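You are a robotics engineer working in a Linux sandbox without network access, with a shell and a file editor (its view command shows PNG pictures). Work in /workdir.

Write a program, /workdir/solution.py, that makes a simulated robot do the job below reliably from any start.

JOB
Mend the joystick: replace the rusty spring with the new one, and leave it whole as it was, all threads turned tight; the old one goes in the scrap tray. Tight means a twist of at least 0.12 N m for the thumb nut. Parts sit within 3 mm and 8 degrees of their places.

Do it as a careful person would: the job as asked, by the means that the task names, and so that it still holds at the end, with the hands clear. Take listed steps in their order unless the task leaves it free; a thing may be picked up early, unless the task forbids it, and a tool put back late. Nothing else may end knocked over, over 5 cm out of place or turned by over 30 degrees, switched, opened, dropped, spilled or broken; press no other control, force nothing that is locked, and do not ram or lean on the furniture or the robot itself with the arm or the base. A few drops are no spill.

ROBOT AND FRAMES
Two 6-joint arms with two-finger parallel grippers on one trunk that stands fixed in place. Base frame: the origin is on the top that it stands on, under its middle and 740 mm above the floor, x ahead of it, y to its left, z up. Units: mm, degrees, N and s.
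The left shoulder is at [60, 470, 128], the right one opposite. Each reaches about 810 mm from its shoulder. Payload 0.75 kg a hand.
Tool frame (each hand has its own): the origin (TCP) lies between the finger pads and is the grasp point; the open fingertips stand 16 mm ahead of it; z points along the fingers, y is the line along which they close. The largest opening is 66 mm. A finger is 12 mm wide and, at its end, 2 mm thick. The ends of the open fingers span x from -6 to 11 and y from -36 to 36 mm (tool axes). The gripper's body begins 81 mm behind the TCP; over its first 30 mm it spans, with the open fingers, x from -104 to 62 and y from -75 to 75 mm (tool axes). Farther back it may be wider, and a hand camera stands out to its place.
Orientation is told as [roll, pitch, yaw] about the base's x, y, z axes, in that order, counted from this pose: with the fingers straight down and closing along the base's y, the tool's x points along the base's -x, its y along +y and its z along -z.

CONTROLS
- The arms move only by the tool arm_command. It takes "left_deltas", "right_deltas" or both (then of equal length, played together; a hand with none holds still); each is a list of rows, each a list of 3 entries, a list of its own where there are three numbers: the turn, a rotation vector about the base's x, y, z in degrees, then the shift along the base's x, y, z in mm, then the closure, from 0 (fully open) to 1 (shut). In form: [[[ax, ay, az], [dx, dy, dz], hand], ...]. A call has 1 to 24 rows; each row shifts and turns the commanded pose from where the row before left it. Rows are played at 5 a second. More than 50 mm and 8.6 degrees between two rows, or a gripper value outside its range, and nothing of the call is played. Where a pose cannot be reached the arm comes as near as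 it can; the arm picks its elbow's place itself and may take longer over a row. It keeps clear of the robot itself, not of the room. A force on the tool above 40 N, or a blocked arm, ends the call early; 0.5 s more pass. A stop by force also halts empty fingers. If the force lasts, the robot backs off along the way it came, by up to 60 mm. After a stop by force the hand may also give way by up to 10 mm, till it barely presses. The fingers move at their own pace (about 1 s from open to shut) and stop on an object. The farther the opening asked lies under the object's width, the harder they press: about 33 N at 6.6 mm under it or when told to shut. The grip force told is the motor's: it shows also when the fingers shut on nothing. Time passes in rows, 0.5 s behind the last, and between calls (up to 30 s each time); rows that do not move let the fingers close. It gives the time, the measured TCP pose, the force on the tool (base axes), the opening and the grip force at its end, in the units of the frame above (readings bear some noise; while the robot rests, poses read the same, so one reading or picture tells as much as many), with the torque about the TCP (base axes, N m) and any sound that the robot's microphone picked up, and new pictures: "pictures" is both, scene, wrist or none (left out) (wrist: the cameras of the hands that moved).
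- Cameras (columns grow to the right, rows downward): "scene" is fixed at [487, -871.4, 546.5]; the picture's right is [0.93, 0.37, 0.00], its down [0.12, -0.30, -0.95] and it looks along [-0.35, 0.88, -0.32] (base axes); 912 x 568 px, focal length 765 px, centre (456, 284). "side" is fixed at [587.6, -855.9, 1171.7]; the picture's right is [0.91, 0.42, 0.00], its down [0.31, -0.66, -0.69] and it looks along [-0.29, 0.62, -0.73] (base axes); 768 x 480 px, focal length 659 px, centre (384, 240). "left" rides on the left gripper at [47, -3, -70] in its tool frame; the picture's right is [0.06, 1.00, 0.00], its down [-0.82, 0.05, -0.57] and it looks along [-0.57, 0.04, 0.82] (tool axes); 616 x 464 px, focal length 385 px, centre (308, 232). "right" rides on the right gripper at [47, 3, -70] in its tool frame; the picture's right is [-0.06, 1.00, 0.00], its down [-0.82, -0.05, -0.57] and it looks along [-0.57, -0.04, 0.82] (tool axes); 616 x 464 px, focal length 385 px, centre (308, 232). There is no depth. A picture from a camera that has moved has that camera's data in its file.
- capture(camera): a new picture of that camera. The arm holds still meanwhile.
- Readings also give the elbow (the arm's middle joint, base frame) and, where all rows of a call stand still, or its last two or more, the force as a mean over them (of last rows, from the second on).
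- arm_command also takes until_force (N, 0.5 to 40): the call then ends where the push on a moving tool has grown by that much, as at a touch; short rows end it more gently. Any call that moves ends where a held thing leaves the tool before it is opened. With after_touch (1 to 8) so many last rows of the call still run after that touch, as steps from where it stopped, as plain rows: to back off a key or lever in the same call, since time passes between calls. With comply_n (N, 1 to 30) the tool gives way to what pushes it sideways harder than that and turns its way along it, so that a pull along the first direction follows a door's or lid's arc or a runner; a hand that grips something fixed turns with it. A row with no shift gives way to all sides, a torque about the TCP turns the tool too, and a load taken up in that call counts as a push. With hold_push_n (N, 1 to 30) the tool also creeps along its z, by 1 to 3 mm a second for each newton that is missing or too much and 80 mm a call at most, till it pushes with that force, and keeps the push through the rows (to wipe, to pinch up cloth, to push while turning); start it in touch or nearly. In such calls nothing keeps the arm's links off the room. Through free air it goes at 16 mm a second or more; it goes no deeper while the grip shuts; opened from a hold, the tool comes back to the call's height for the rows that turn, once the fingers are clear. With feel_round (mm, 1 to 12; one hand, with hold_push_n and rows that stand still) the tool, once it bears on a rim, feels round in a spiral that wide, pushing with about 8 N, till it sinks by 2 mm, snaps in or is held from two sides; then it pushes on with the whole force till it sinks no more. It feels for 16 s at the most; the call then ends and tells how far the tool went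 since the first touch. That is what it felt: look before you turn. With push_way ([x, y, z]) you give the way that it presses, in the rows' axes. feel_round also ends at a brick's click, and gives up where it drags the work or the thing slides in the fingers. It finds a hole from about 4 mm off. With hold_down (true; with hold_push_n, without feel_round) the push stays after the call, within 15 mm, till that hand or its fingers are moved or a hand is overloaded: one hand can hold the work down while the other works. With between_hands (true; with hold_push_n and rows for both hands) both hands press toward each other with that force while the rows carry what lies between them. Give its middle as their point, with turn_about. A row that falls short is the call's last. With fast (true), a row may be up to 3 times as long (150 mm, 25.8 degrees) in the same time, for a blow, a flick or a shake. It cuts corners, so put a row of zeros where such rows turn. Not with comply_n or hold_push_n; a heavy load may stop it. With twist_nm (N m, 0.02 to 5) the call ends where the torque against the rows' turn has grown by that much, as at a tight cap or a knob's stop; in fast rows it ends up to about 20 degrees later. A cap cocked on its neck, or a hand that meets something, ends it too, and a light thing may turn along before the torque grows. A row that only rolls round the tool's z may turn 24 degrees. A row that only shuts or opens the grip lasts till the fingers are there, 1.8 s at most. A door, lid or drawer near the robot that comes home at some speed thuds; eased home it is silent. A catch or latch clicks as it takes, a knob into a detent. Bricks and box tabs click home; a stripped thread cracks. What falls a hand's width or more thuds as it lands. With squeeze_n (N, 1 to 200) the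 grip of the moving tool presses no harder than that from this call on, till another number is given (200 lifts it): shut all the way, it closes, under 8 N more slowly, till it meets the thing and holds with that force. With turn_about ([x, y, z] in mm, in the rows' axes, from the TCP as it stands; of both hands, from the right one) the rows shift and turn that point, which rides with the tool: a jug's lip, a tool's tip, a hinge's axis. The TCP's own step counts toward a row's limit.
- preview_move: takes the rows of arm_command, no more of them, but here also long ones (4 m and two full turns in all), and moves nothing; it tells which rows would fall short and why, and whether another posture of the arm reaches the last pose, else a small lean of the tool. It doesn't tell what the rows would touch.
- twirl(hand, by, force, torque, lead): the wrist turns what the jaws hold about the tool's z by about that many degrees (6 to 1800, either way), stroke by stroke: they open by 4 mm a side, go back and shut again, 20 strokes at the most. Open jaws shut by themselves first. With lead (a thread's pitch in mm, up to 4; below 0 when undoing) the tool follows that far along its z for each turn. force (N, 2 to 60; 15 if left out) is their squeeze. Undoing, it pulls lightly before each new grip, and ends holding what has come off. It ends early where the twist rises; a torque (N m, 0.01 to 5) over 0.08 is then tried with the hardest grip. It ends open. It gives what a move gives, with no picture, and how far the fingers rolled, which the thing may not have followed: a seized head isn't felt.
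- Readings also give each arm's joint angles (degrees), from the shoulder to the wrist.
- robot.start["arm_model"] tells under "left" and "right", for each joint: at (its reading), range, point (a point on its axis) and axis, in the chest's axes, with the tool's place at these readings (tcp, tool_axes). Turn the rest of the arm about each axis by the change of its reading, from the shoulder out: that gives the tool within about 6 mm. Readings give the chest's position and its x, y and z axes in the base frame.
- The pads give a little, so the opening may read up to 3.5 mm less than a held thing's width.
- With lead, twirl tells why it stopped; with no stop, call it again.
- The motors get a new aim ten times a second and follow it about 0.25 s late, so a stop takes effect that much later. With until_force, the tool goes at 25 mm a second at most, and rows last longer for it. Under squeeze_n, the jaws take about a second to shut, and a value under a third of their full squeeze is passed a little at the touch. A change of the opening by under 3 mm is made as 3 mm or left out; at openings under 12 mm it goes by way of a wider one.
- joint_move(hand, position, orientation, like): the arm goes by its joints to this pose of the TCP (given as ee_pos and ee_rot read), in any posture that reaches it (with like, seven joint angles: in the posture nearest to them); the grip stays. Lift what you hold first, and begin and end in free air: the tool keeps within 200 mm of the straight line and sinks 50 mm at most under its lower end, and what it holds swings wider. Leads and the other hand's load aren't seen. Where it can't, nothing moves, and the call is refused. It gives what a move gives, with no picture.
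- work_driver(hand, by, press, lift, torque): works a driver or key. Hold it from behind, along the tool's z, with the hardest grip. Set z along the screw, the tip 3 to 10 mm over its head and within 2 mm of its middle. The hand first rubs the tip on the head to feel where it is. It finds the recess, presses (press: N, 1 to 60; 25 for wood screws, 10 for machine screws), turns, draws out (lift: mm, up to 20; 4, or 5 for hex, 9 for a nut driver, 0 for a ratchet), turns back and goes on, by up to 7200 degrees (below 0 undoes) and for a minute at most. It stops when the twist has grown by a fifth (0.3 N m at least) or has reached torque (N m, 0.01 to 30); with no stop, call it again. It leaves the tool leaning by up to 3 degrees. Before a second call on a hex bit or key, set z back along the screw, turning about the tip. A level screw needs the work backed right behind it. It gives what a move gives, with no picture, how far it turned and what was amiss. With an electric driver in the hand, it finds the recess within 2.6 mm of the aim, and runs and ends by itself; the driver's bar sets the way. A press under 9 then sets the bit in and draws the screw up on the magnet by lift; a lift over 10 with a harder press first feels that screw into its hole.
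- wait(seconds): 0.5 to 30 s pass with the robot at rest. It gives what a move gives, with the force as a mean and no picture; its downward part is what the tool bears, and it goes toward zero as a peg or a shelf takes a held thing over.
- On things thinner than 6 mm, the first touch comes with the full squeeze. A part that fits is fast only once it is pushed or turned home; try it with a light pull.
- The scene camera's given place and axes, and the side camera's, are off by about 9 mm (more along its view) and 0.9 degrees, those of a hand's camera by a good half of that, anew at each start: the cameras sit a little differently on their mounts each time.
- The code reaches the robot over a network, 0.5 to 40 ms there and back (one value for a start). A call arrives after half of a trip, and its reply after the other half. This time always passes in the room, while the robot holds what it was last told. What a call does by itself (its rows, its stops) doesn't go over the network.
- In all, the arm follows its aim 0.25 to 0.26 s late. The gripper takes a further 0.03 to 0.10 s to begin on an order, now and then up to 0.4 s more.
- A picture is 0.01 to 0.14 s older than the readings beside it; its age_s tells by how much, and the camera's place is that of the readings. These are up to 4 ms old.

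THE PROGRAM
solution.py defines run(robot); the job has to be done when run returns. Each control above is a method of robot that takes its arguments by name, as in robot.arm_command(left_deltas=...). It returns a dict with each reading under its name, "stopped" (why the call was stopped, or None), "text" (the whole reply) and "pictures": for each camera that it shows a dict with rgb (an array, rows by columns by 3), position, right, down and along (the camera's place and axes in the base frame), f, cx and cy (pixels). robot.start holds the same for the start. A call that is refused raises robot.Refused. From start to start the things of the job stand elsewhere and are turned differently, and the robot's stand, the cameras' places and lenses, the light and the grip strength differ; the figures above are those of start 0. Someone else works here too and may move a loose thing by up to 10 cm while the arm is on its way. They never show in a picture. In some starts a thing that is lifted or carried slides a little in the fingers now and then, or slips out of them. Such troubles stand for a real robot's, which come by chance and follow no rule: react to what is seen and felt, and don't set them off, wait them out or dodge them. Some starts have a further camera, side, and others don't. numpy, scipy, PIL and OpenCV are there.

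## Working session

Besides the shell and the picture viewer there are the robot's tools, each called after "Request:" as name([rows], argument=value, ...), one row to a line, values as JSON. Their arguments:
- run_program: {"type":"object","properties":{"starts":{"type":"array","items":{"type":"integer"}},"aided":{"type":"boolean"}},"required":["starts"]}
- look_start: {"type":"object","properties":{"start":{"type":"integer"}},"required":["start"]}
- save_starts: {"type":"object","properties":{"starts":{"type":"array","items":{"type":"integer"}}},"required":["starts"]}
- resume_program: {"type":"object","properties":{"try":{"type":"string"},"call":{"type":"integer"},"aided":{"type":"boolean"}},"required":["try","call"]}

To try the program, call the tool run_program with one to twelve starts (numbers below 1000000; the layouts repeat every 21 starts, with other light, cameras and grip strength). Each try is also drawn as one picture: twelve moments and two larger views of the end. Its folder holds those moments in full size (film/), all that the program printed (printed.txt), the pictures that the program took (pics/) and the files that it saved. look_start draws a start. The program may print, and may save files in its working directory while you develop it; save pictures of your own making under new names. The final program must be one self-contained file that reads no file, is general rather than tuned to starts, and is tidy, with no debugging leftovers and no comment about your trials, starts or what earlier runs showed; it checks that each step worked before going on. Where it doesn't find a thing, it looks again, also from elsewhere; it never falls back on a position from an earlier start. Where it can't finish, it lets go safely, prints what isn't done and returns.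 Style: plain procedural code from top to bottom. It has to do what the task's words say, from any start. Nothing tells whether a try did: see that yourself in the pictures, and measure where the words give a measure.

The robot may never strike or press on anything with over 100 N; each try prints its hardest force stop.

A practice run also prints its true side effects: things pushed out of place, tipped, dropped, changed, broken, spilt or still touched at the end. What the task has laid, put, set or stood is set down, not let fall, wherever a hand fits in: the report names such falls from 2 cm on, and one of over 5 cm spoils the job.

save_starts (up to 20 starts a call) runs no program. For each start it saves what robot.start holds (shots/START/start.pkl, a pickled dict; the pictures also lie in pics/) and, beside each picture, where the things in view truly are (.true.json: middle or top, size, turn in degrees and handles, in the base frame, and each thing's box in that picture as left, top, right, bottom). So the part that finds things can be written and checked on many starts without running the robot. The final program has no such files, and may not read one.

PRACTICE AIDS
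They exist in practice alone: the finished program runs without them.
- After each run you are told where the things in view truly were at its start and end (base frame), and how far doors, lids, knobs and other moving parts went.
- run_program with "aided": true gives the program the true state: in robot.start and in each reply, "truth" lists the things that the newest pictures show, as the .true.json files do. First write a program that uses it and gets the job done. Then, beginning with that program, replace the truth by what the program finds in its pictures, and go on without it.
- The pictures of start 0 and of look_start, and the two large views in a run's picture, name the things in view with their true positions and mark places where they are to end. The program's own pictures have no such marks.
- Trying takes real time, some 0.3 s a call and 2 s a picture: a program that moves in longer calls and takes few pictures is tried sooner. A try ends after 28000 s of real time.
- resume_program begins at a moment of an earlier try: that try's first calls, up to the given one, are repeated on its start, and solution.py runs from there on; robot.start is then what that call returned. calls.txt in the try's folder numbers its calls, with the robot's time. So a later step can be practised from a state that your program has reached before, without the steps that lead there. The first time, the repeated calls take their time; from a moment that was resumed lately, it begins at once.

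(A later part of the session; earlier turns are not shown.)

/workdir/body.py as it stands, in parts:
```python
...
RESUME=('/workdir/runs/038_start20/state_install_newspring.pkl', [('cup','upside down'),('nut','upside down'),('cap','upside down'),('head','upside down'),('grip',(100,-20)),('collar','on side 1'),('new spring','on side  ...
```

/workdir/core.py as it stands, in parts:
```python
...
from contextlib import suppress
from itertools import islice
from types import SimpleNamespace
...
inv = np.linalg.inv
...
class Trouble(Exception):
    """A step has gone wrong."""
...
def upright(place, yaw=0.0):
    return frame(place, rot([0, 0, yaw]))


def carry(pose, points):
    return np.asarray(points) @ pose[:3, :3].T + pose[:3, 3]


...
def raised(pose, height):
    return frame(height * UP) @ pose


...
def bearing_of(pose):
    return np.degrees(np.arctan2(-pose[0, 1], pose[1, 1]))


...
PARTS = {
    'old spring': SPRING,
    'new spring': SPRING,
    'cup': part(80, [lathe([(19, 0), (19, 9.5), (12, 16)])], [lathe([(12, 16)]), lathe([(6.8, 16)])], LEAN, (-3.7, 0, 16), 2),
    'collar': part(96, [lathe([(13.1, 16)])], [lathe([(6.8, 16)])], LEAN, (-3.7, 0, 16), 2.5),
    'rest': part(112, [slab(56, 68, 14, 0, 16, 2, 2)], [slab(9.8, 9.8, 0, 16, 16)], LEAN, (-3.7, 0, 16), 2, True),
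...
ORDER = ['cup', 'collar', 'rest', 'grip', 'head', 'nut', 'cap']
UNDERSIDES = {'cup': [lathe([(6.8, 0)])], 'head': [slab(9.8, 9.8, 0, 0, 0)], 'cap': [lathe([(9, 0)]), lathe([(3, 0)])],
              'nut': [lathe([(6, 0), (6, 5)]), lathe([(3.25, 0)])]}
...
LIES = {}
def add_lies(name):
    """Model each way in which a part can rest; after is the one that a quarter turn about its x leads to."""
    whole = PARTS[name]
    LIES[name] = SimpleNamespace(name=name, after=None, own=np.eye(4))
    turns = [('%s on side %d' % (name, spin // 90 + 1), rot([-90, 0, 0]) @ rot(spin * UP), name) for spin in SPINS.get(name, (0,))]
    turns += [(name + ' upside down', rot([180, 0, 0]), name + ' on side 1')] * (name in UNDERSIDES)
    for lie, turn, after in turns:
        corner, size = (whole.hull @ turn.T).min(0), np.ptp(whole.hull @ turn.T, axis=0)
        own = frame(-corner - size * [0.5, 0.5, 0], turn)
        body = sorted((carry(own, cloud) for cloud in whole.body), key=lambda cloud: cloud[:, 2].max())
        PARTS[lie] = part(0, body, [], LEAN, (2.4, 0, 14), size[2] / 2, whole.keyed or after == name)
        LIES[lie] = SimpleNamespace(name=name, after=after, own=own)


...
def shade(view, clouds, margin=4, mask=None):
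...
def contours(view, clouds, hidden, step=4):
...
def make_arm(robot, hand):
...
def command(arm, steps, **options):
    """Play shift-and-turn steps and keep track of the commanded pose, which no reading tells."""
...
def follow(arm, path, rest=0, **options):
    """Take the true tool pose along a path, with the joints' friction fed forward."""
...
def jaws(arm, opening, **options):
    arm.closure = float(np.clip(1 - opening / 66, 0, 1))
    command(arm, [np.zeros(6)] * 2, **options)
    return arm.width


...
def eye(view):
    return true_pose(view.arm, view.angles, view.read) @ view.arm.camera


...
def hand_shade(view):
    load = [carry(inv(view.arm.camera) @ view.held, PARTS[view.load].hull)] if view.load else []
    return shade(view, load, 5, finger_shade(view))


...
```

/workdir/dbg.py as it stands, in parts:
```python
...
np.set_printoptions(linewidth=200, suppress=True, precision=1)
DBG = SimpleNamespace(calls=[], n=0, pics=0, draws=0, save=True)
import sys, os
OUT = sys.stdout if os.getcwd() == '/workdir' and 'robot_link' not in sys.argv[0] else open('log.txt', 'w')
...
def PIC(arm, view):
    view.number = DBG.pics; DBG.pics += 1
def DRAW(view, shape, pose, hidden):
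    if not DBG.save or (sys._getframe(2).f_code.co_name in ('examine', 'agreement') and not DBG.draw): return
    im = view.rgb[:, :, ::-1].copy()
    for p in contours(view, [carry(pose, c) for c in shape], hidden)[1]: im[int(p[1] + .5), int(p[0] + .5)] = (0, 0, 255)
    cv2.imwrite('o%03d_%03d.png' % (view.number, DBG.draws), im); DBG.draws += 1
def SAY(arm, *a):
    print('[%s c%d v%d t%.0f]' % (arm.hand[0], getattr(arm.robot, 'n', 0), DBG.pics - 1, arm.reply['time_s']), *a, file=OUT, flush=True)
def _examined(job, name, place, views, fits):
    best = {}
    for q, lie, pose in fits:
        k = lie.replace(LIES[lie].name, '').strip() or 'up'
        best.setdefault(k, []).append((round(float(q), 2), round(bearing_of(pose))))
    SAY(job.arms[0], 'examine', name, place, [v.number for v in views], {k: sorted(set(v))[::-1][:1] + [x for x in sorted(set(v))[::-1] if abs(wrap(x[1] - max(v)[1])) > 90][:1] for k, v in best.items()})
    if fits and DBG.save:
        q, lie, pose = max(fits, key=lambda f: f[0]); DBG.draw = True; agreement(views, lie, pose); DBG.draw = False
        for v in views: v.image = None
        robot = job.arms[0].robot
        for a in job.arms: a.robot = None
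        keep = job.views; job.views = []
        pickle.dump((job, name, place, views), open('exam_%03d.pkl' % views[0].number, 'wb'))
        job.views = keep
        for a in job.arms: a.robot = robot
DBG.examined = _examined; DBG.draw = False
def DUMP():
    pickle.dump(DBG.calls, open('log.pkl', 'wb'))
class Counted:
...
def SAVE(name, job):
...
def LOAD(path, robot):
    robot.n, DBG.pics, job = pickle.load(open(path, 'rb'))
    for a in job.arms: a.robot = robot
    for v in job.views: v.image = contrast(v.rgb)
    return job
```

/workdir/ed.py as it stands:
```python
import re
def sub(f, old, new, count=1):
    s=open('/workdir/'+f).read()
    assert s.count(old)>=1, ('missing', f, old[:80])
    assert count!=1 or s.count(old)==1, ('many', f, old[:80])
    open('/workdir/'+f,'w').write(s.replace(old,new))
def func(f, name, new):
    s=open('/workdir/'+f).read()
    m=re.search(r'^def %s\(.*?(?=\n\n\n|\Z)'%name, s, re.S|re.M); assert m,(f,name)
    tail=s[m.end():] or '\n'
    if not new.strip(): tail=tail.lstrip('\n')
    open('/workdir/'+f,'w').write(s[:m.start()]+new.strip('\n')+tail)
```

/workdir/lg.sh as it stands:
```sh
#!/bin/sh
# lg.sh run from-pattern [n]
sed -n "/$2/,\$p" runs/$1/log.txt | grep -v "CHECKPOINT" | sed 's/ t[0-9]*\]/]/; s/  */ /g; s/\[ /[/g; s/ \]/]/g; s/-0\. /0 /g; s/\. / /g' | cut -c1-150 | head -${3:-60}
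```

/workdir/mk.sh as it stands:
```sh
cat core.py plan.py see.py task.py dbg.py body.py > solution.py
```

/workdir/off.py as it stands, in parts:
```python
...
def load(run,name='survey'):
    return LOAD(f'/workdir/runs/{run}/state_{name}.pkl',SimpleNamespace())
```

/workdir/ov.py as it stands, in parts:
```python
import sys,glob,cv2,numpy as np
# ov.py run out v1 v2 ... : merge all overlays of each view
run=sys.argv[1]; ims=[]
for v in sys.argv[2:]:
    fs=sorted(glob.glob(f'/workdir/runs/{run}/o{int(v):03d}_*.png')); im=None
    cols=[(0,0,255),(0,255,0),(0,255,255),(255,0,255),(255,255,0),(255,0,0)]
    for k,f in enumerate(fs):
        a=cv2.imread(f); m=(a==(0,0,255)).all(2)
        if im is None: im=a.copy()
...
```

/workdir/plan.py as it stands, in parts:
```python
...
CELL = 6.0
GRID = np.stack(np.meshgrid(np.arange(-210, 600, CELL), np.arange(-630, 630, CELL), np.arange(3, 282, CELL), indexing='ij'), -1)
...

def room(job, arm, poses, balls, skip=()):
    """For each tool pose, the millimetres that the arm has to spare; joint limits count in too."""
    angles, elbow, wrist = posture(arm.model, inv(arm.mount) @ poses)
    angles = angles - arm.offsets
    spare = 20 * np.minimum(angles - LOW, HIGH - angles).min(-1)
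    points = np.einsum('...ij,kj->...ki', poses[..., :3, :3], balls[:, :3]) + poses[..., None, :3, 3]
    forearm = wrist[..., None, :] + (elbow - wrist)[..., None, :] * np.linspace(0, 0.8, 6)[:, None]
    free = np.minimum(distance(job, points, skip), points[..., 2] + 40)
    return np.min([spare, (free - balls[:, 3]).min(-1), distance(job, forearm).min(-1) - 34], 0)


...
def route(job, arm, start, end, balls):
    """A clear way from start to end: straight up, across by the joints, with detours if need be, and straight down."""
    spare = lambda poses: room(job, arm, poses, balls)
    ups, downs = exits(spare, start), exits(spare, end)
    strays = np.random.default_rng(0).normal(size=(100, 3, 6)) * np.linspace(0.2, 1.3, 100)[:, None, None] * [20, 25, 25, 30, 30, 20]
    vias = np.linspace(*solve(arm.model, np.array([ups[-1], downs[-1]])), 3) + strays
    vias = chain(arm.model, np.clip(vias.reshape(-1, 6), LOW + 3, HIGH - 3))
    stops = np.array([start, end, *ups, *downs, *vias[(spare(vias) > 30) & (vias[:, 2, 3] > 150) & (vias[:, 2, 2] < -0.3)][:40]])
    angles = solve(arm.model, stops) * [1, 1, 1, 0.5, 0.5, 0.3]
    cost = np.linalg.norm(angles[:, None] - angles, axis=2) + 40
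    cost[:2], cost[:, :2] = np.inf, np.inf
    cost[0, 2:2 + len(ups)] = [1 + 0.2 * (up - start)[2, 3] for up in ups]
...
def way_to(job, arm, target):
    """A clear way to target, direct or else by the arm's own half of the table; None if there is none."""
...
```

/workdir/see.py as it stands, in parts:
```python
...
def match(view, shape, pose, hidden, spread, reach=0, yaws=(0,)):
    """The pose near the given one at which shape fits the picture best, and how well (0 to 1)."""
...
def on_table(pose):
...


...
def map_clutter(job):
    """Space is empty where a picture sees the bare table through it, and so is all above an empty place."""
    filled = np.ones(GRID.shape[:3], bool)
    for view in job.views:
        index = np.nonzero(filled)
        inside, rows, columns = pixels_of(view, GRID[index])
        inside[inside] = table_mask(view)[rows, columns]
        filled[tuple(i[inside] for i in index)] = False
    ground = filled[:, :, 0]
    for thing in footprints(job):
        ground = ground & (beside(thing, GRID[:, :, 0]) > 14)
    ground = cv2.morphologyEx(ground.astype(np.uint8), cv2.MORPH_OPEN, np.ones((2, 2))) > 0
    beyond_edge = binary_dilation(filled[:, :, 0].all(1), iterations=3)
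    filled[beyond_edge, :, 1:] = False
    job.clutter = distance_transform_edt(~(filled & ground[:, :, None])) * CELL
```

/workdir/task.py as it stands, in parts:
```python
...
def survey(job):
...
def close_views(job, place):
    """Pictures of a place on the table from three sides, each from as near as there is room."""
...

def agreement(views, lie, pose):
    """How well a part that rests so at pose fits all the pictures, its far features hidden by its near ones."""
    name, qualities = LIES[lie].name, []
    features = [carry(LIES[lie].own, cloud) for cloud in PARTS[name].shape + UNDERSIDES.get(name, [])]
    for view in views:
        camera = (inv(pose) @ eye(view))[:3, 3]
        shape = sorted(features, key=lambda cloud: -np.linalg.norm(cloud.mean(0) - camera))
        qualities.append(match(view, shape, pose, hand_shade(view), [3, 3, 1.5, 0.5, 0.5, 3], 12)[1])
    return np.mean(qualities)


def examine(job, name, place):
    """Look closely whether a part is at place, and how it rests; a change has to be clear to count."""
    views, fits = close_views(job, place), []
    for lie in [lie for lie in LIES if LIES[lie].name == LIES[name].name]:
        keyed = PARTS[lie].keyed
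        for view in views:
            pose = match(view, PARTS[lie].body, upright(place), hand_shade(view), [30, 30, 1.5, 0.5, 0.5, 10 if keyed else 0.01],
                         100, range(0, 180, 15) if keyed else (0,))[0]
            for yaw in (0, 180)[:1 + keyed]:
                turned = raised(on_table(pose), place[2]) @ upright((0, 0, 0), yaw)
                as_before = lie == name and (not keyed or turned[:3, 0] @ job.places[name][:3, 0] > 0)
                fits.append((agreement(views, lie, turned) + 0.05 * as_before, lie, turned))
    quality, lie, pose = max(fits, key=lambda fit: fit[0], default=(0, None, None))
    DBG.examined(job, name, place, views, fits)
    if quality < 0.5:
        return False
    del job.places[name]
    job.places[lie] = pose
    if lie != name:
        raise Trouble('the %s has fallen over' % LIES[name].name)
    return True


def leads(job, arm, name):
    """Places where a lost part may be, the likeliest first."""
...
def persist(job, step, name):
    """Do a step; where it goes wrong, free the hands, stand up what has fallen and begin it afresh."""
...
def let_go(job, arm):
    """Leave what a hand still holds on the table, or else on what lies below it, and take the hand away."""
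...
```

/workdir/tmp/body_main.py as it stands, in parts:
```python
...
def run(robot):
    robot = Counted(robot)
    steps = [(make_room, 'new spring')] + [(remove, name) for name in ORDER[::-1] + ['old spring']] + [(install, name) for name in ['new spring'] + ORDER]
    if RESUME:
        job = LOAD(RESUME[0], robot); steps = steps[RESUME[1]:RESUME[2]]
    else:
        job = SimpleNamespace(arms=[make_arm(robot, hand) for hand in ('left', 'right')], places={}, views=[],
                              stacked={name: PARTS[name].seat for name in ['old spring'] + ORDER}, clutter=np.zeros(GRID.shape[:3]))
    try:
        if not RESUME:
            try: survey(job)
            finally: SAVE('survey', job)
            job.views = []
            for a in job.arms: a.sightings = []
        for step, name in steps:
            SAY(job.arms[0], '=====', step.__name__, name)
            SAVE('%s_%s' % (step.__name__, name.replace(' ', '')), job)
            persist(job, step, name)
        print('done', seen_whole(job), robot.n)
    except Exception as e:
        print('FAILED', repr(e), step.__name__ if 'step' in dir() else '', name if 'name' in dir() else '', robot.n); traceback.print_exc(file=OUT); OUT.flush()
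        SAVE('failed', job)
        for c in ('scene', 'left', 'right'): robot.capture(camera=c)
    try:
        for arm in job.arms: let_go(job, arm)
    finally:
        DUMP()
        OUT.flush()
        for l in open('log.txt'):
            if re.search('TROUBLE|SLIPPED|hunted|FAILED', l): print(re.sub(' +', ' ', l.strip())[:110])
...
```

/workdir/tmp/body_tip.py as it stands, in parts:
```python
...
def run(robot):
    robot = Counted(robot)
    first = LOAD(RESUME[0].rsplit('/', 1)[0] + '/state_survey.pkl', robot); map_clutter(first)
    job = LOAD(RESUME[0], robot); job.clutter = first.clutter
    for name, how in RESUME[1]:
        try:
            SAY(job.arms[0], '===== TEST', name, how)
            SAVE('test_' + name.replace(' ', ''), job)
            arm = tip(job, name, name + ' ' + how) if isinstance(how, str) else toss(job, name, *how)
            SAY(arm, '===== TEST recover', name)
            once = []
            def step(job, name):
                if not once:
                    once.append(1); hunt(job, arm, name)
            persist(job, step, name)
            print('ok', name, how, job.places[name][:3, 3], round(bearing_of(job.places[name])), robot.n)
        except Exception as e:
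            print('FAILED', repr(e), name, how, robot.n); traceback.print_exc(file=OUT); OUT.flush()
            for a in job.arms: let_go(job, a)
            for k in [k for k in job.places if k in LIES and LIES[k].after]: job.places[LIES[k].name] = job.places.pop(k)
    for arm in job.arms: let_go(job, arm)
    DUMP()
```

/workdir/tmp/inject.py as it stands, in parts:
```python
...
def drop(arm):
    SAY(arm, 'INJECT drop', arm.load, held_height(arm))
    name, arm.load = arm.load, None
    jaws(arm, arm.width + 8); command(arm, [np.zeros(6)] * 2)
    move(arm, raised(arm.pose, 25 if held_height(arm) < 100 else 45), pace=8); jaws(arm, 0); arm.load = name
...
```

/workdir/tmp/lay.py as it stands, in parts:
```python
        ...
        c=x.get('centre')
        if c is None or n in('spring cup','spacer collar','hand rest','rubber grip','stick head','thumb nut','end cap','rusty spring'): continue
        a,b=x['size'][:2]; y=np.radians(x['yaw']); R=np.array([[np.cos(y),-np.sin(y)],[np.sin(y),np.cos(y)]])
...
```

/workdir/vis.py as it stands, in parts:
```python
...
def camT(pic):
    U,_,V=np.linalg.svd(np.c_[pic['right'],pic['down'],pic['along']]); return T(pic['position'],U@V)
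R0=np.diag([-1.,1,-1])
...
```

```bash
cd /workdir && sh lg.sh 039_start20 "===== TEST cup" 400 | wc -l; grep -v "CHECKPOINT\|no route\|preview" runs/039_start20/log.txt | sed 's/ t[0-9]*\]/]/; s/  */ /g; s/\[ /[/g; s/ \]/]/g; s/-0\. /0 /g; s/\. / /g' | grep -v '^ ' | cut -c1-260 | head -70
```

```text
220
[l c520 v70] ===== TEST cup upside down
[r c526 v71] spot cup [0.87, 0.87] [1.2 1.4 0 0.2 -0.1 -0.]
[r c535 v71] closed on cup width 36.2 miss [0.7 0.3 0.9 0 -0.3 0.] F [-1.2 -3.1 -0.2]
[r c537 v72] hold cup [0.85, 0.86] [-0.5 -0.4 -0.3 -0.5 0 -0.]
[r c537 v72] TEST tip cup -> cup on side 1
[r c543 v73] hold cup on side 1 [0.89, 0.9] [0.1 1.8 0.3 0.1 0 0.]
[r c545 v73] set down cup on side 1 [0.1 0.6 1.1 -0.1 -0.3 0.3] F [-1.7 -1.9 7.1]
[r c550 v74] spot cup on side 1 [0.07, 0.14] [8.2 3.9 0.3 0 0 0.2]
[l c573 v78] examine cup on side 1 [174.2 -79.7 0.] [76, 77, 78] {'up': [(0.29, 0)], 'on side 1': [(0.33, 53), (0.25, -71)], 'upside down': [(0.88, 0)]}
Traceback (most recent call last):
<run_path>.Trouble: the cup has fallen over
[l c580 v78] ===== TEST nut upside down
[l c588 v79] spot nut [0.89, 0.87] [0 0.2 -0.5 0 0 -0.]
[l c591 v79] closed on nut width 19.8 miss [0.2 -0.1 -0.1 0 -0.1 0.1] F [-0.5 -0.9 2.8]
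[l c593 v80] hold nut [0.91, 0.97] [-0.2 0.4 0.8 -0.2 0 0.]
[l c593 v80] TEST tip nut -> nut on side 1
[l c600 v81] hold nut on side 1 [0.67, 0.82] [0 0.4 0.1 -0.1 0 -0.]
[l c603 v81] set down nut on side 1 [0.2 -1.1 0.4 -0.2 -0.1 0.2] F [0 -13.8 2.6]
[l c609 v82] spot nut on side 1 [0.16, 1.0] [-2.6 3.9 1.7 0 0 -0.2]
[l c617 v83] spot nut on side 1 [0.75, 0.75] [1.6 0.8 0.6 0 -0.1 -0.1]
[l c624 v83] closed on nut on side 1 width 19.8 miss [-0.5 0.9 -0.7 0.3 0.1 0.] F [0.8 0.2 0.1]
[l c626 v84] hold nut on side 1 [0.57, 0.94] [0 -1.9 -5.2 -3.3 0 -0.]
[l c630 v85] hold nut on side 1 [0.89, 0.91] [0.1 -0.1 -0.3 0 0 -0.]
[l c634 v85] set down nut on side 1 [1 0 -0.9 0 -0.2 0.1] F [1 -2.3 3.8]
[l c640 v86] spot nut on side 1 [0.28, 0.77] [-9 11.7 -0.4 0.1 -0.1 -0.1]
[l c645 v87] spot nut on side 1 [0.61, 0.66] [-0.1 -0.1 -0.1 0 0 0.4]
[l c650 v87] closed on nut on side 1 width 19.5 miss [-0.1 -0.1 0.4 -0.1 -0.1 0.] F [3.7 -4.6 -0.8]
[l c652 v88] hold nut on side 1 [0.62, 0.8] [-0.1 -3.3 6.3 -1.2 0 -0.]
[l c652 v88] TEST tip nut on side 1 -> nut upside down
[l c659 v89] hold nut upside down [0.71, 0.52] [0.1 -0.3 -0.4 0 0 0.]
[l c661 v89] set down nut upside down [-0.4 -0.1 2.9 -0.2 -0.2 -0.5] F [-5 4.6 21.3]
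[l c666 v90] spot nut upside down [0.43, 0.73] [4.8 -0.5 2 0 0 0.]
[l c666 v90] ===== TEST recover nut
[l c689 v94] examine nut [140.6 331.2 0.] [92, 93, 94] {'up': [(0.6, 0)], 'on side 1': [(0.45, -122), (0.36, 58)], 'upside down': [(0.54, 0)]}
[l c689 v94] hunted nut [166.8 2.1 0 0 0 -77.]
[l c689 v94] ===== TEST cap upside down
[l c696 v95] spot cap [0.82, 0.82] [-1 0 -1.3 0 0 -0.]
[l c704 v95] closed on cap width 16.8 miss [-0.6 0.6 -0.7 0.2 0.4 -0.2] F [7.3 -9.6 0.2]
[l c706 v96] hold cap [1.0, 1.0] [-0.3 -0.2 -1.9 -0.1 0 0.]
[l c706 v96] TEST tip cap -> cap on side 1
[l c715 v97] hold cap on side 1 [0.91, 0.91] [0 -0.2 0 0 0 -0.]
[l c719 v97] set down cap on side 1 [4.7 1.5 -3.4 0.2 0.2 1.1] F [-8.4 0.2 18.3]
[l c725 v98] spot cap on side 1 [0.35, 0.54] [8.2 -3.9 1.5 0 0 0.7]
[l c735 v99] spot cap on side 1 [0.39, 0.49] [6.7 -0.7 0 0 0 -0.8]
[l c740 v99] closed on cap on side 1 width 19.5 miss [0.4 0.5 -0.6 0 0 0.2] F [0 1.8 6.2]
[l c742 v100] hold cap on side 1 [0.54, 0.57] [0.3 -0.3 0 0 0 -0.]
[l c748 v101] hold cap on side 1 [0.44, 0.5] [0.1 0.1 0 0 0 -0.]
[l c752 v101] set down cap on side 1 [0.7 -1.7 -0.2 0 0.1 -0.2] F [-0.1 -1.8 5.2]
[l c758 v102] spot cap on side 1 [0.5, 0.48] [-0.7 0.1 0.4 0 0 0.1]
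[l c768 v103] spot cap on side 1 [0.35, 0.42] [-0.8 0.4 0.2 0 0 -2.]
[l c796 v108] examine cap on side 1 [0.3 273.9 0.] [106, 107, 108] {'up': [(0.98, 0)], 'on side 1': [(0.62, 134), (0.59, -65)], 'upside down': [(0.89, 0)]}
Traceback (most recent call last):
<run_path>.Trouble: the cap has fallen over
[l c803 v108] ===== TEST head upside down
[l c814 v109] spot head [0.0, 0.0] [0.2 0 0 0 0 -0.]
[l c841 v113] examine head [138.3 330.3 0.] [111, 112, 113] {'up': [(1.02, 163), (0.82, -17)], 'on side 1': [(0.3, 163), (0.29, -17)], 'on side 2': [(0.38, -16), (0.35, 164)], 'on side 3': [(0.42, 163), (0.4, -17)], 'on side 4': [(0.39, -97), (0.35, 164)], 'up
[l c841 v113] hunted head [42.9 78.4 0 0 0 3.4]
[l c847 v114] spot head [0.52, 1.0] [0 -2 -0.6 -0.1 0 -0.3]
[l c850 v114] closed on head width 43.0 miss [0.2 -0.2 0.8 -0.1 -0.1 -0.2] F [1.8 0.7 2.8]
[l c852 v115] hold head [1.0, 1.0] [-0.2 -0.5 -0.8 -0.1 -0.1 -0.]
[l c857 v116] hold head [1.0, 1.0] [0 0 0 0.1 -0.1 -0.1]
[l c859 v116] set down head [0.5 -0.8 -0.8 -0.2 -0.2 -0.2] F [-0.1 -0.1 7.5]
[l c864 v117] spot head [0.99, 0.99] [-0.1 0.9 -0.5 0 0 -0.2]
[l c872 v118] spot head [0.99, 0.99] [0.4 0.4 -0.9 0 0 0.2]
[l c879 v118] closed on head width 43.0 miss [0.7 -0.5 0 -0.2 -0.2 -0.1] F [-0.1 -1 -1.]
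[l c881 v119] hold head [0.98, 0.99] [0.2 0 -1 0.6 0.1 0.1]
[l c881 v119] TEST tip head -> head on side 1
[l c887 v120] hold head on side 1 [0.91, 0.96] [0 -0.2 0 -0.2 0 -0.]
[l c889 v120] set down head on side 1 [0.4 -0.3 0.1 0 -0.5 -0.1] F [-3.5 -0.2 12.3]
[l c894 v121] spot head on side 1 [0.77, 0.77] [0.6 0.1 0.1 -0.1 0.4 -0.1]
```

```bash
cd /workdir && du -sh * | sort -h | tail -6; find runs -name "state_*.pkl" | wc -l; find runs -name "exam_*.pkl" | wc -l; find runs -name "o*.png" | wc -l; for d in runs/039_start20 runs/038_start28 runs/038_start19 runs/034_start15; do echo $d; ls $d | sed 's/[0-9]\+/N/g' | sort | uniq -c | tr -s ' \n' ' '; echo; done; du -s runs/* | sort -n | tail -3; ls shots/20 shots/20/pics | head -20; df -h /workdir | tail -1
```

```text
84K	solution.py
252K	old
1.8M	start0
11M	tmp
245M	shots
11G	runs
477
0
13907
runs/039_start20
 1 calls.txt 1 film.png 1 log.pkl 1 log.txt 237 oN_N.png 1 printed.txt 1 solution.py 
runs/038_start28
 1 calls.txt 1 film.png 1 log.pkl 1 log.txt 457 oN_N.png 1 printed.txt 1 solution.py 1 state_install_grip.pkl 1 state_make_room_newspring.pkl 1 state_remove_cap.pkl 1 state_remove_grip.pkl 1 state_remove_head.pkl 1 state_remove_nut.pkl 1 state_remove_rest.pkl 
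runs/038_start19
 1 calls.txt 1 film.png 1 log.pkl 1 log.txt 572 oN_N.png 1 printed.txt 1 solution.py 1 state_install_cap.pkl 1 state_install_grip.pkl 1 state_install_head.pkl 1 state_install_nut.pkl 1 state_make_room_newspring.pkl 1 state_remove_cap.pkl 1 state_remove_grip.pkl 1 state_remove_head.pkl 1 state_remove_nut.pkl 
runs/034_start15
 1 calls.txt 1 film.png 1 log.pkl 1 log.txt 321 oN_N.png 1 printed.txt 1 solution.py 1 state_install_cap.pkl 1 state_install_grip.pkl 1 state_install_head.pkl 1 state_install_nut.pkl 1 state_make_room_newspring.pkl 1 state_remove_cap.pkl 1 state_remove_grip.pkl 1 state_remove_head.pkl 1 state_remove_nut.pkl 
332100	runs/032_start8
338564	runs/032_start5
469112	runs/011_start1
shots/20:
pics
start.pkl

shots/20/pics:
000_left.json
000_left.png
000_left.true.json
000_right.json
000_right.png
000_right.true.json
000_scene.json
000_scene.png
000_scene.true.json
000_side.json
000_side.png
000_side.true.json
/dev/vda        252G   13G   69G  16% /
```

```bash
cd /workdir && grep -v "CHECKPOINT\|no route\|preview" runs/039_start20/log.txt | sed 's/ t[0-9]*\]/]/; s/  */ /g; s/\[ /[/g; s/ \]/]/g; s/-0\. /0 /g; s/\. / /g' | grep -v '^ ' | cut -c1-330 | sed -n '71,200p' | grep -v " hold \| closed on "
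```

```text
[l c901 v122] spot head on side 1 [0.99, 0.99] [-1.7 -0.4 -1.7 0 -0.5 0.1]
[l c906 v123] TEST tip head on side 1 -> head upside down
[l c914 v124] set down head upside down [1.4 -0.1 -0.1 -0.1 -0.3 -0.2] F [-2.6 -1.4 9.7]
[l c919 v125] spot head upside down [1.0, 1.0] [0.5 0.2 -0.3 0 0.1 0.]
[l c919 v125] ===== TEST recover head
[l c941 v129] examine head [95.1 269.3 0.] [127, 128, 129] {'up': [(0.88, 100), (0.82, -80)], 'on side 1': [(0.31, 9), (0.31, -171)], 'on side 2': [(0.33, 100), (0.29, -2)], 'on side 3': [(0.34, -171), (0.32, 9)], 'on side 4': [(0.39, 10), (0.35, -170)], 'upside down': [(0.93, 100), (0.82, -80)]}
[l c941 v129] TROUBLE the head has fallen over
[l c947 v130] spot head upside down [0.99, 0.99] [-0.5 -0.3 -1.8 0 0 0.3]
[l c962 v132] set down head on side 1 [0.3 -0.8 0.3 -0.3 -0.2 -0.2] F [-1.4 -1.8 9.4]
[l c967 v133] spot head on side 1 [0.95, 0.94] [0.5 0.1 0 0 -0.1 -0.4]
[l c984 v136] examine head on side 1 [114.7 269.2 0.] [134, 135, 136] {'up': [(0.36, -172), (0.34, 10)], 'on side 1': [(1.0, -80), (0.73, 100)], 'on side 2': [(0.48, 102), (0.39, -78)], 'on side 3': [(0.94, 100), (0.93, -80)], 'on side 4': [(0.47, -79), (0.43, 100)], 'upside down': [(0.38, -170), (0.33, 10)]}
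[l c991 v137] spot head on side 1 [0.99, 0.99] [-0.9 -0.1 -1.9 0.1 -0.4 0.1]
[l c1005 v139] set down head [1.2 -0.5 -0.1 -0.4 0 0.4] F [2.5 -1.2 5.3]
[l c1011 v140] spot head [0.96, 0.96] [-0.6 0.5 0.1 0.1 0.1 0.2]
[l c1030 v143] examine head [330.6 54 0.] [141, 142, 143] {'up': [(1.0, -180), (0.86, 0)], 'on side 1': [(0.34, -90), (0.33, 90)], 'on side 2': [(0.44, 90), (0.36, -4)], 'on side 3': [(0.39, 178), (0.39, -90)], 'on side 4': [(0.46, -90), (0.35, 90)], 'upside down': [(0.91, 1), (0.86, -179)]}
[l c1030 v143] ===== TEST grip (100, -20)
[l c1038 v144] spot grip [0.9, 0.9] [0.1 0 -1.5 0.4 0.3 0.1]
[l c1051 v145] TEST drop grip [8.6 138.1 98.9]
[l c1054 v145] ===== TEST recover grip
[l c1085 v149] examine grip [-30 80.4 0.] [147, 148, 149] {'up': [(0.3, 86), (0.28, -155)], 'on side 1': [(0.48, 115), (0.43, -65)], 'on side 2': [(0.76, -66), (0.74, 114)]}
[l c1085 v149] TROUBLE the grip has fallen over
[l c1089 v149] TROUBLE the grip on side 2 could not be picked up
[l c1093 v149] TROUBLE the grip on side 2 could not be picked up
[l c1097 v149] TROUBLE the grip on side 2 could not be picked up
[l c1101 v149] TROUBLE the grip on side 2 could not be picked up
[l c1105 v149] TROUBLE the grip on side 2 could not be picked up
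Traceback (most recent call last):
<run_path>.Trouble: the grip on side 2 could not be picked up
[l c1113 v149] ===== TEST collar on side 1
[r c1120 v150] spot collar [1.0, 1.0] [0.8 1.7 -1.1 0 0 0.]
[r c1125 v151] TEST tip collar -> collar on side 1
Traceback (most recent call last):
<run_path>.Trouble: the right arm was held up on its way
[r c1136 v152] set down collar on side 1 [0.2 0.3 2.5 0.4 0.1 -0.] F [-3.4 -8.1 7.5]
[r c1142 v153] spot collar on side 1 [0.29, 0.67] [-6.3 -2.5 1.2 0 0 -2.]
[l c1149 v153] ===== TEST new spring on side 1
[l c1157 v154] spot new spring [0.61, 0.75] [-0.6 1.4 -3.3 0 0.2 0.]
[l c1163 v155] TEST tip new spring -> new spring on side 1
[l c1171 v156] set down new spring on side 1 [-0.2 -1 -0.3 0 0 0.] F [-3.1 -2.2 9.6]
[l c1177 v157] spot new spring on side 1 [0.41, 0.73] [-0.8 -2.7 -1.3 0 0 2.5]
[l c1177 v157] ===== TEST recover new spring
[l c1199 v161] examine new spring [111.8 266.8 0.] [159, 160, 161] {'up': [(0.56, 0)], 'on side 1': [(0.68, -79), (0.65, 100)]}
[l c1199 v161] TROUBLE the new spring has fallen over
[l c1206 v162] spot new spring on side 1 [0.72, 0.68] [-1.5 -0.2 -3.1 0 0.2 -0.5]
[l c1221 v164] set down new spring [0.4 -0.5 -1.4 0 -0.1 -0.] F [-2.5 0.3 7.2]
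[l c1226 v165] spot new spring [0.76, 0.63] [0.1 0.4 -0.6 0 0.2 -0.]
[l c1243 v168] examine new spring [114.5 269.9 0.] [166, 167, 168] {'up': [(0.73, 0)], 'on side 1': [(0.57, 85), (0.56, -95)]}
```

```bash
cd /workdir
find runs -maxdepth 1 -type d -name "0*" | grep -v "/03[89]_" | while read d; do rm -f $d/o[0-9]*.png $d/state_*.pkl; done; du -sh runs; python3 ov.py 039_start20 73 74 77 92 90 98 106 147 152
```

```text
3.5G	runs
```

View /workdir/tmp/m.png

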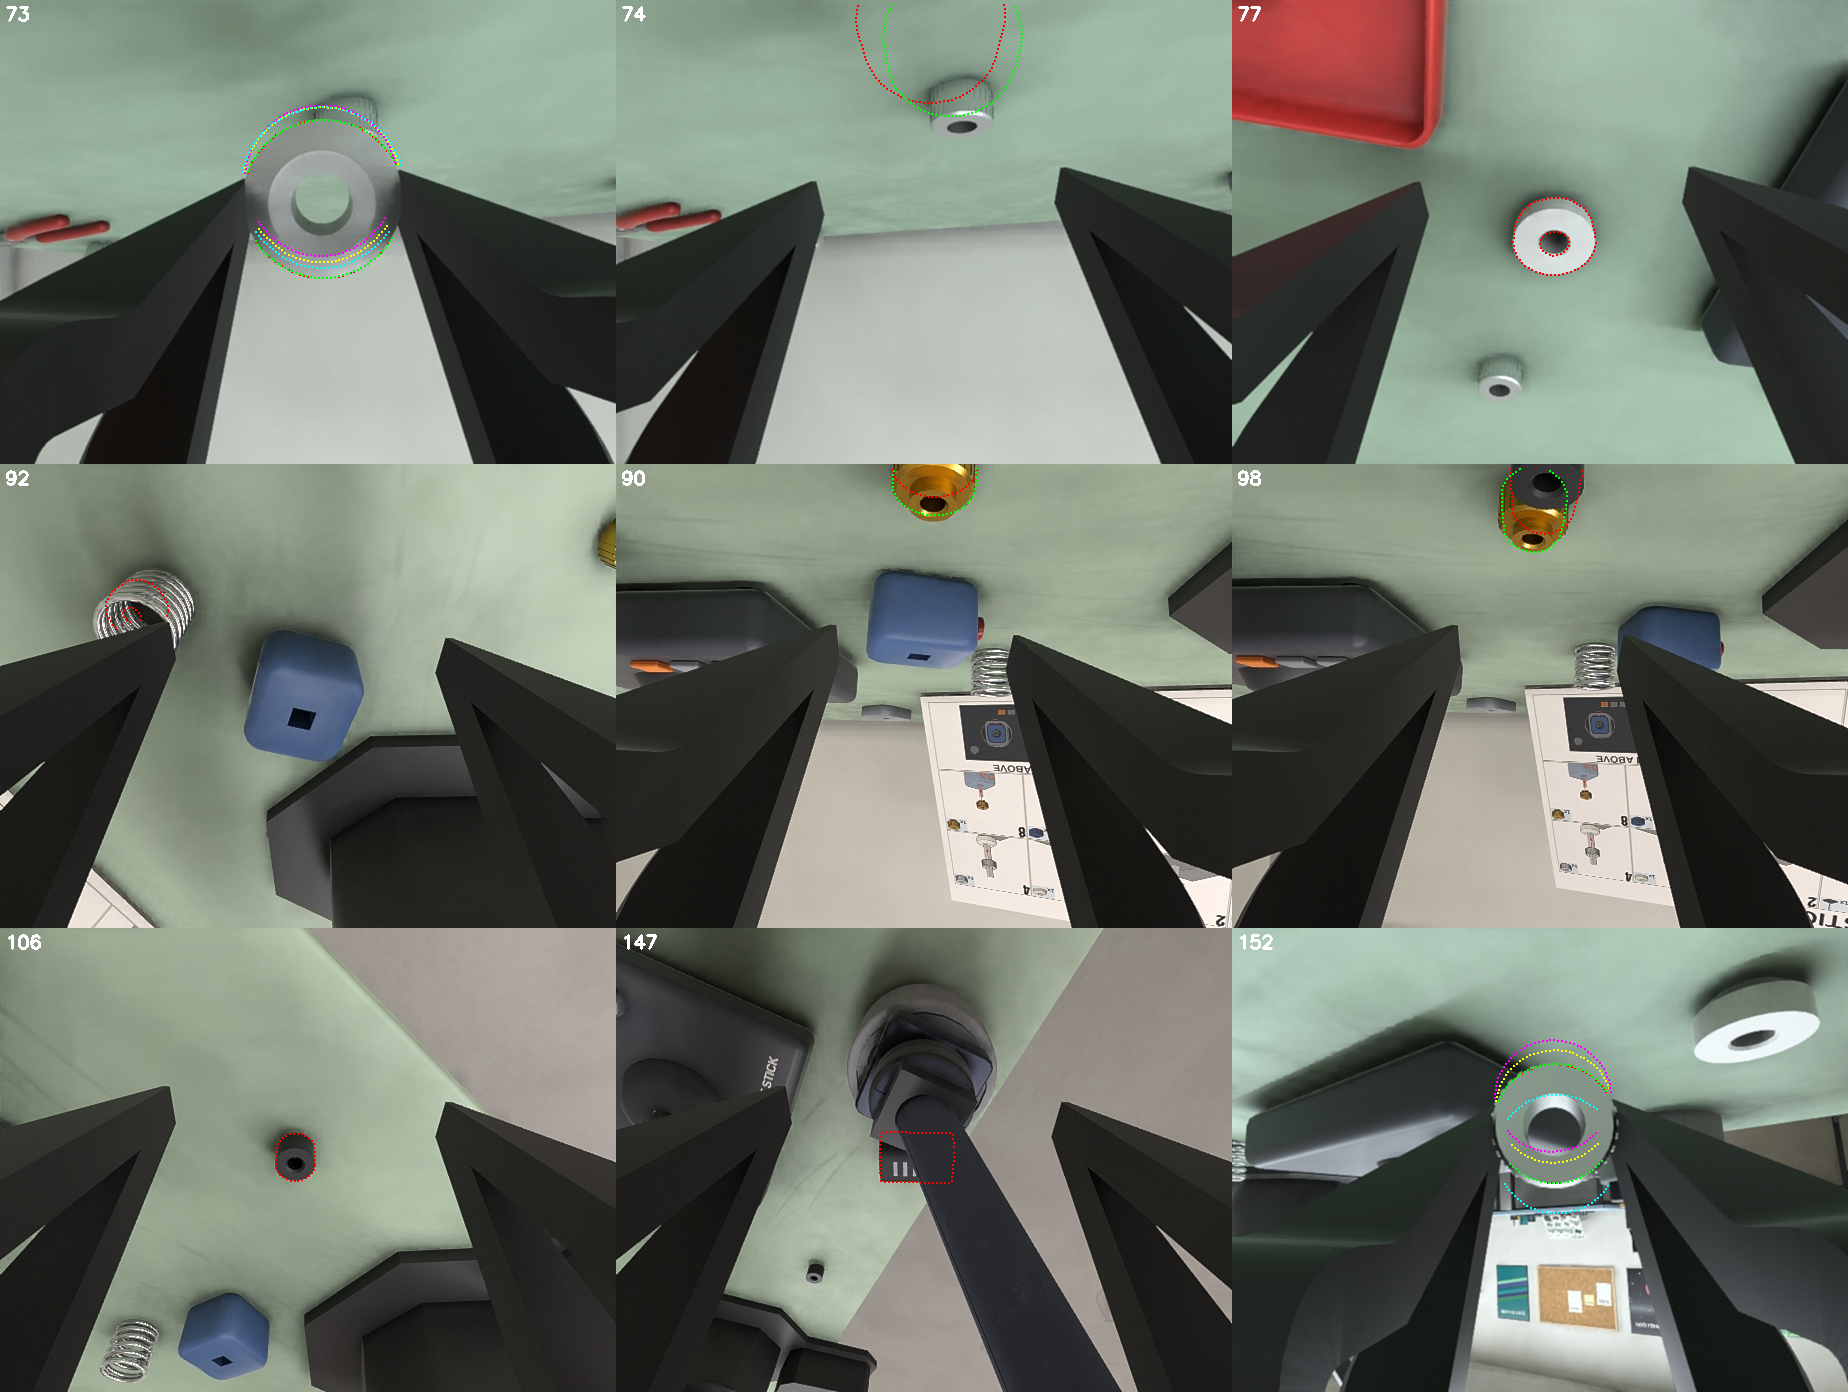

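```bash
cd /workdir && python3 - <<'EOF'
import pickle,numpy as np,re
np.set_printoptions(precision=1,suppress=True,linewidth=200)
L=pickle.load(open('runs/039_start20/log.pkl','rb'))
calls=[l.split() for l in open('runs/039_start20/calls.txt') if l[0].isdigit() or l.strip()[:1].isdigit()]
print(calls[0],calls[-1])
t=[float(m) for m in re.findall(r'c1125 v151 t(\d+)',open('runs/039_start20/log.txt').read())][0]
for c in L:
    if t-1<c['time_s']<t+45 and c['hand']=='right':
        print(c['time_s'],c['pose'][:3,3],np.array(c['right_joint angles']),c['text'].split('\n')[0][:260])
EOF
grep -n "c112[5-9]\|c113[0-5]" runs/039_start20/log.txt | cut -c1-250 | head; du -sh runs/* | sort -h | tail -4
```

```text
['1', '0.1', 's', 'preview_move'] ['1250', '1794.3', 's', 'arm_command']
1611.6 [301.3 -97.9  35.2] [37.8 31.2  0.  94.9 49.  72.6 58.7] time_s: 1611.6
1615.5 [ 268.  -127.5   26.6] [58.3 27.3  0.  92.4  1.4 75.8 94.5] time_s: 1615.5
1618.4 [ 272.  -125.1   22.8] [53.3 28.9  0.  91.  11.2 76.8 40.8] time_s: 1618.4
1621.0 [232.2 -85.1  25.7] [ 53.7  30.8   0.   90.   27.4  76.7 -19. ] time_s: 1621.0
1623.3 [241.5 -60.4  44.8] [ 50.1  31.8   0.   87.7  39.   77.4 -71.7] time_s: 1623.3
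1625.6 [246.8 -39.   62.9] [  47.9   32.7    0.    86.7   49.3   77.5 -117.3] time_s: 1625.6
1626.8 [247.7 -39.6  64.1] [  47.7   32.7    0.    86.4   49.3   78.  -117.3] time_s: 1626.8
1629.0 [244.3 -38.2  25.6] [  48.1   36.4    0.    88.2   50.8   74.  -121.5] time_s: 1629.0
1629.9 [244.3 -37.8  25.5] [  48.1   36.5    0.    88.3   50.9   73.9 -121.6] time_s: 1629.9
1630.6 [244.4 -37.7  25.4] [  48.1   36.5    0.    88.2   50.8   73.9 -121.5] time_s: 1630.6
1631.8 [243.5 -37.3  22.5] [  48.4   36.7    0.    88.2   50.4   73.4 -121.5] time_s: 1631.8
1634.1 [242.5 -38.5  68.9] [  48.4   32.1    0.    86.3   49.    78.4 -116.1] time_s: 1634.1
1635.0 [242.7 -38.2  71.3] [  48.4   31.8    0.    86.3   49.    78.4 -116.2] time_s: 1635.0
1635.8 [242.7 -38.2  71.3] [  48.4   31.8    0.    86.3   49.    78.4 -116.2] time_s: 1635.8
1638.6 [ 312.2 -102.8  177.6] [ 36.2  18.6   0.   85.4  46.7  86.2 -71.4] time_s: 1638.6
1641.1 [ 357.9 -193.7  250.1] [ 22.4   6.9   0.   86.9  44.5  90.8 -22.1] time_s: 1641.1
1643.7 [ 364.6 -289.7  310.3] [ 8.  -5.1  0.  89.  42.7 95.4 26.4] time_s: 1643.7
1646.2 [ 337.8 -368.5  358. ] [ -5.6 -16.6   0.   90.3  40.4 100.2  74.4] time_s: 1646.2
1648.7 [ 297.3 -418.6  373.2] [-17.8 -27.7   0.   95.5  38.5 101.6 113.9] time_s: 1648.7
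1649.9 [ 299.2 -419.9  369.9] [-17.9 -27.4   0.   95.9  38.4 101.4 113.6] time_s: 1649.9
184:[r c1125 v151 t1612] hold collar [1.0, 1.0] [-0.4  0.  -0.5  0.1 -0.  -0. ]
185:[r c1125 v151 t1612] TEST tip collar -> collar on side 1
203:[r c1134 v152 t1627] hold collar on side 1 [0.66, 0.69] [-0.1  3.3  1.   0.  -0.  -0. ]
263M	runs/038_start27
266M	runs/038_start25
283M	runs/038_start30
291M	runs/038_start19
```

```bash
cd /workdir && python3 - <<'EOF'
from ed import *
sub('plan.py', '''def room(job, arm, poses, balls, skip=()):
    """For each tool pose, the millimetres that the arm has to spare; joint limits count in too."""''', '''def room(job, arm, poses, balls, skip=(), floor=-40):
    """For each tool pose, the millimetres that the arm has to spare; joint limits count in too."""''')
sub('plan.py', "points[..., 2] + 40)", "points[..., 2] - floor)")
sub('plan.py', "    spare = lambda poses: room(job, arm, poses, balls)\n", "    spare = lambda poses: room(job, arm, poses, balls, floor=-5)\n")
sub('core.py', "body = sorted((carry(own, cloud) for cloud in whole.body), key=lambda cloud: cloud[:, 2].max())",
 "body = sorted((carry(own, cloud) for cloud in whole.body + UNDERSIDES.get(name, [])), key=lambda c: round(c[:, 2].max()))")
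func('task.py', 'agreement', '''
def agreement(views, lie, pose):
    """How well a part that rests so at pose fits all the pictures (0 to 1), and on how many outline points."""
    name, qualities, count = LIES[lie].name, [], 0
    features = [carry(LIES[lie].own, cloud) for cloud in PARTS[name].shape + UNDERSIDES.get(name, [])]
    for view in views:
        seen_at = inv(eye(view)) @ pose
        shape = sorted(features, key=lambda cloud: -np.linalg.norm(carry(seen_at, (cloud.min(0) + cloud.max(0)) / 2)))
        qualities.append(match(view, shape, pose, view.hidden, [3, 3, 1.5, 0.5, 0.5, 3], 12)[1])
        count += len(contours(view, [carry(seen_at, cloud) for cloud in shape], view.hidden)[0])
    return np.mean(qualities), count
''')
func('task.py', 'examine', '''
def examine(job, name, place):
    """Look closely whether a part is at place, and how it rests: the way that explains the most edges counts."""
    views, last, fits = close_views(job, place), job.places[name], []
    for view in views:
        others = [carry(inv(eye(view)) @ pose, PARTS[other].hull) for other, pose in job.places.items() if other in LIES and other != name]
        view.hidden = shade(view, others, 4, hand_shade(view))
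    for lie, view in product([lie for lie in LIES if LIES[lie].name == LIES[name].name], views):
        keyed = PARTS[lie].keyed
        found = match(view, PARTS[lie].body, upright(place, bearing_of(last)), view.hidden,
                      [30, 30, 1.5, 0.5, 0.5, 10 if keyed else 0.01], 90, range(-82, 90, 15) if keyed else (0,))[0]
        for yaw in (0, 180) if keyed and LIES[lie].name in UNDERSIDES else (0,):
            pose = raised(on_table(found), place[2]) @ upright((0, 0, 0), yaw)
            quality, count = agreement(views, lie, pose)
            fits.append(((quality + 0.03 * (lie == name) - 0.55) * count, lie, pose))
    evidence, lie, pose = max(fits, key=lambda fit: fit[0], default=(0, name, last))
    DBG.examined(job, name, place, views, fits)
    if evidence > 0:
        del job.places[name]
        job.places[lie] = pose
        if lie != name:
            raise Trouble('the %s has fallen over' % LIES[name].name)
    return evidence > 0
''')
sub('core.py', "import islice", "import islice, product")
sub('dbg.py', "(round(float(q), 2), round(bearing_of(pose)))", "(round(float(q)), round(bearing_of(pose)))")
# lighter checkpoints
sub('see.py', "job.clutter = distance_transform_edt(~(filled & ground[:, :, None])) * CELL", "job.clutter = distance_transform_edt(~(filled & ground[:, :, None])).astype(np.float32) * CELL")
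sub('dbg.py', """        keep = job.views; job.views = []
        pickle.dump((job, name, place, views), open('exam_%03d.pkl' % views[0].number, 'wb'))
        job.views = keep
""", """        keep = job.views, job.clutter; job.views = []; job.clutter = None
        pickle.dump((job, name, place, views), open('exam_%03d.pkl' % views[0].number, 'wb'))
        job.views, job.clutter = keep
""")
sub('dbg.py', "cv2.imwrite('o%03d_%03d.png' % (view.number, DBG.draws), im); DBG.draws += 1", "DBG.marks.setdefault(view.number, []).append(pts)")
sub('dbg.py', """    im = view.rgb[:, :, ::-1].copy()
    for p in contours(view, [carry(pose, c) for c in shape], hidden)[1]: im[int(p[1] + .5), int(p[0] + .5)] = (0, 0, 255)
""", """    pts = contours(view, [carry(pose, c) for c in shape], hidden)[1].astype(np.float32)
""")
sub('dbg.py', "    view.number = DBG.pics; DBG.pics += 1\n", "    view.number = DBG.pics; DBG.pics += 1\n    if DBG.save: cv2.imwrite('v%03d.jpg' % view.number, view.rgb[:, :, ::-1], [1, 92])\n")
sub('dbg.py', "draws=0, save=True", "marks={}, save=True")
sub('dbg.py', "    pickle.dump(DBG.calls, open('log.pkl', 'wb'))", "    pickle.dump(DBG.calls, open('log.pkl', 'wb')); pickle.dump(DBG.marks, open('marks.pkl', 'wb'))")
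EOF
cp ov.py ov_old.py; cat > ov.py <<'EOF'
import sys,cv2,pickle,numpy as np
# ov.py run v1 v2 ... : views with their fitted outlines; prefix c = central crop
run=sys.argv[1]; ims=[]; M=pickle.load(open(f'/workdir/runs/{run}/marks.pkl','rb'))
cols=[(0,0,255),(0,255,0),(0,255,255),(255,0,255),(255,255,0),(255,0,0)]
for a in sys.argv[2:]:
    v=int(a.lstrip('c')); im=cv2.imread(f'/workdir/runs/{run}/v{v:03d}.jpg'); s,o=1,np.zeros(2)
    if a[0]=='c': s,o=2,np.array([154,100]); im=cv2.resize(im[100:332,154:462],None,fx=2,fy=2,interpolation=cv2.INTER_CUBIC)
    for k,pts in enumerate(M.get(v,[])):
        for x,y in ((pts-o+.5)*s-.5).astype(int):
            if x>=0 and y>=0: im[y:y+2,x:x+2]=cols[k%6]
    cv2.putText(im,str(v),(5,20),0,.6,(255,255,255),2); ims.append(im)
n=min(3,len(ims)); ims+=[ims[0]*0]*(-len(ims)%n)
cv2.imwrite('/workdir/tmp/m.png',cv2.resize(np.vstack([np.hstack(ims[i:i+n]) for i in range(0,len(ims),n)]),None,fx=.8,fy=.8,interpolation=cv2.INTER_AREA))
EOF
python3 - <<'EOF'
import sys; sys.path.insert(0,'/workdir')
from ed import *
s=open('/workdir/tmp/body_tip.py').read()
s=s.replace("""    first = LOAD(RESUME[0].rsplit('/', 1)[0] + '/state_survey.pkl', robot); map_clutter(first)
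    job = LOAD(RESUME[0], robot); job.clutter = first.clutter
""","""    job = LOAD(RESUME[0], robot)
    filled = job.clutter == 0
    beyond = binary_dilation(filled[:, 45:165, 0].all(1), iterations=3); filled[beyond, :, 1:] = False
    job.clutter = distance_transform_edt(~filled).astype(np.float32) * CELL
""")
open('/workdir/tmp/body_tip.py','w').write(s)
EOF
python3 lint.py; ls runs/038_start*/state_install_{newspring,cup,collar}.pkl 2>/dev/null; rm -f runs/038_start*/o[0-9]*.png runs/039_start20/o[0-9]*.png; du -sh runs; ls runs/038_start22
```

```text
unused local in PIC {'arm'}
unused top ['make_arm', 'survey', 'make_room', 'remove', 'install', 'seen_whole'] dup set()
1.6G	runs
calls.txt
film.png
log.pkl
log.txt
printed.txt
solution.py
state_install_cap.pkl
state_install_grip.pkl
state_install_head.pkl
state_install_nut.pkl
state_make_room_newspring.pkl
state_remove_cap.pkl
state_remove_grip.pkl
state_remove_head.pkl
state_remove_nut.pkl
```

```bash
cd /workdir && cat > tmp/body_drop.py <<'EOF'
import traceback
TRUE = {'cup': 'spring cup', 'collar': 'spacer collar', 'rest': 'hand rest', 'grip': 'rubber grip', 'head': 'stick head', 'nut': 'thumb nut', 'cap': 'end cap', 'old spring': 'rusty spring', 'new spring': 'new spring'}
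_travel = travel
DROP = set()
def truth_of(robot, name):
    for cam in ('left', 'right', 'scene'):
        for t in robot.capture(camera=cam).get('truth', []):
            if t['name'] == TRUE[name]: return t['centre'], 'tilt', t['tilt'], 'yaw', t['yaw']
def travel(job, arm, target, drop=0):
    if arm.load in DROP and (path := way_to(job, arm, target)) is not None:
        DROP.discard(name := arm.load)
        k = int(RNG.integers(2, len(path)))
        follow(arm, path[:k])
        print('drop', name, (arm.pose @ arm.held)[:3, 3].round(), end=' '); SAY(arm, 'INJECT drop', name, (arm.pose @ arm.held)[:3, 3])
        arm.load = None
        jaws(arm, min(arm.width + 8, 66)); command(arm, [np.zeros(6)] * 5); jaws(arm, 0); arm.load = name
        print('->', truth_of(arm.robot, name), end=' ')
        command(arm, [np.zeros(6)])
    return _travel(job, arm, target, drop)
def run(robot):
    global RNG
    RNG = np.random.default_rng(int(abs(robot.start['pictures']['scene']['position'][0]) * 10))
    robot = Counted(robot)
    job = SimpleNamespace(arms=[make_arm(robot, hand) for hand in ('left', 'right')], places={}, views=[],
                          stacked={name: PARTS[name].seat for name in ['old spring'] + ORDER}, clutter=np.zeros(GRID.shape[:3]))
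    survey(job); job.views = []
    for a in job.arms: a.sightings = []
    for name in ORDER[::-1] + ['old spring']:
        SAY(job.arms[0], '===== remove', name); SAVE('remove_' + name.replace(' ', ''), job)
        DROP.add(name); n = robot.n
        try:
            persist(job, remove, name)
            print('ok', truth_of(robot, name), round(bearing_of(job.places[name])), robot.n - n)
        except Exception as e:
            print('FAILED', repr(e), robot.n - n); traceback.print_exc(file=OUT); OUT.flush()
            for a in job.arms: let_go(job, a)
            for k in [k for k in job.places if k in LIES and LIES[k].after]: job.places[LIES[k].name] = job.places.pop(k)
        job.views = []
    SAVE('end', job)
    for arm in job.arms: let_go(job, arm)
    DUMP()
EOF
cp tmp/body_drop.py body.py; sh mk.sh; python3 lint.py
```

```text
unused local in PIC {'arm'}
undefined in travel {'RNG'}
unused local in run {'RNG'}
unused top ['make_room', 'install', 'seen_whole', 'LOAD'] dup {'travel'}
```

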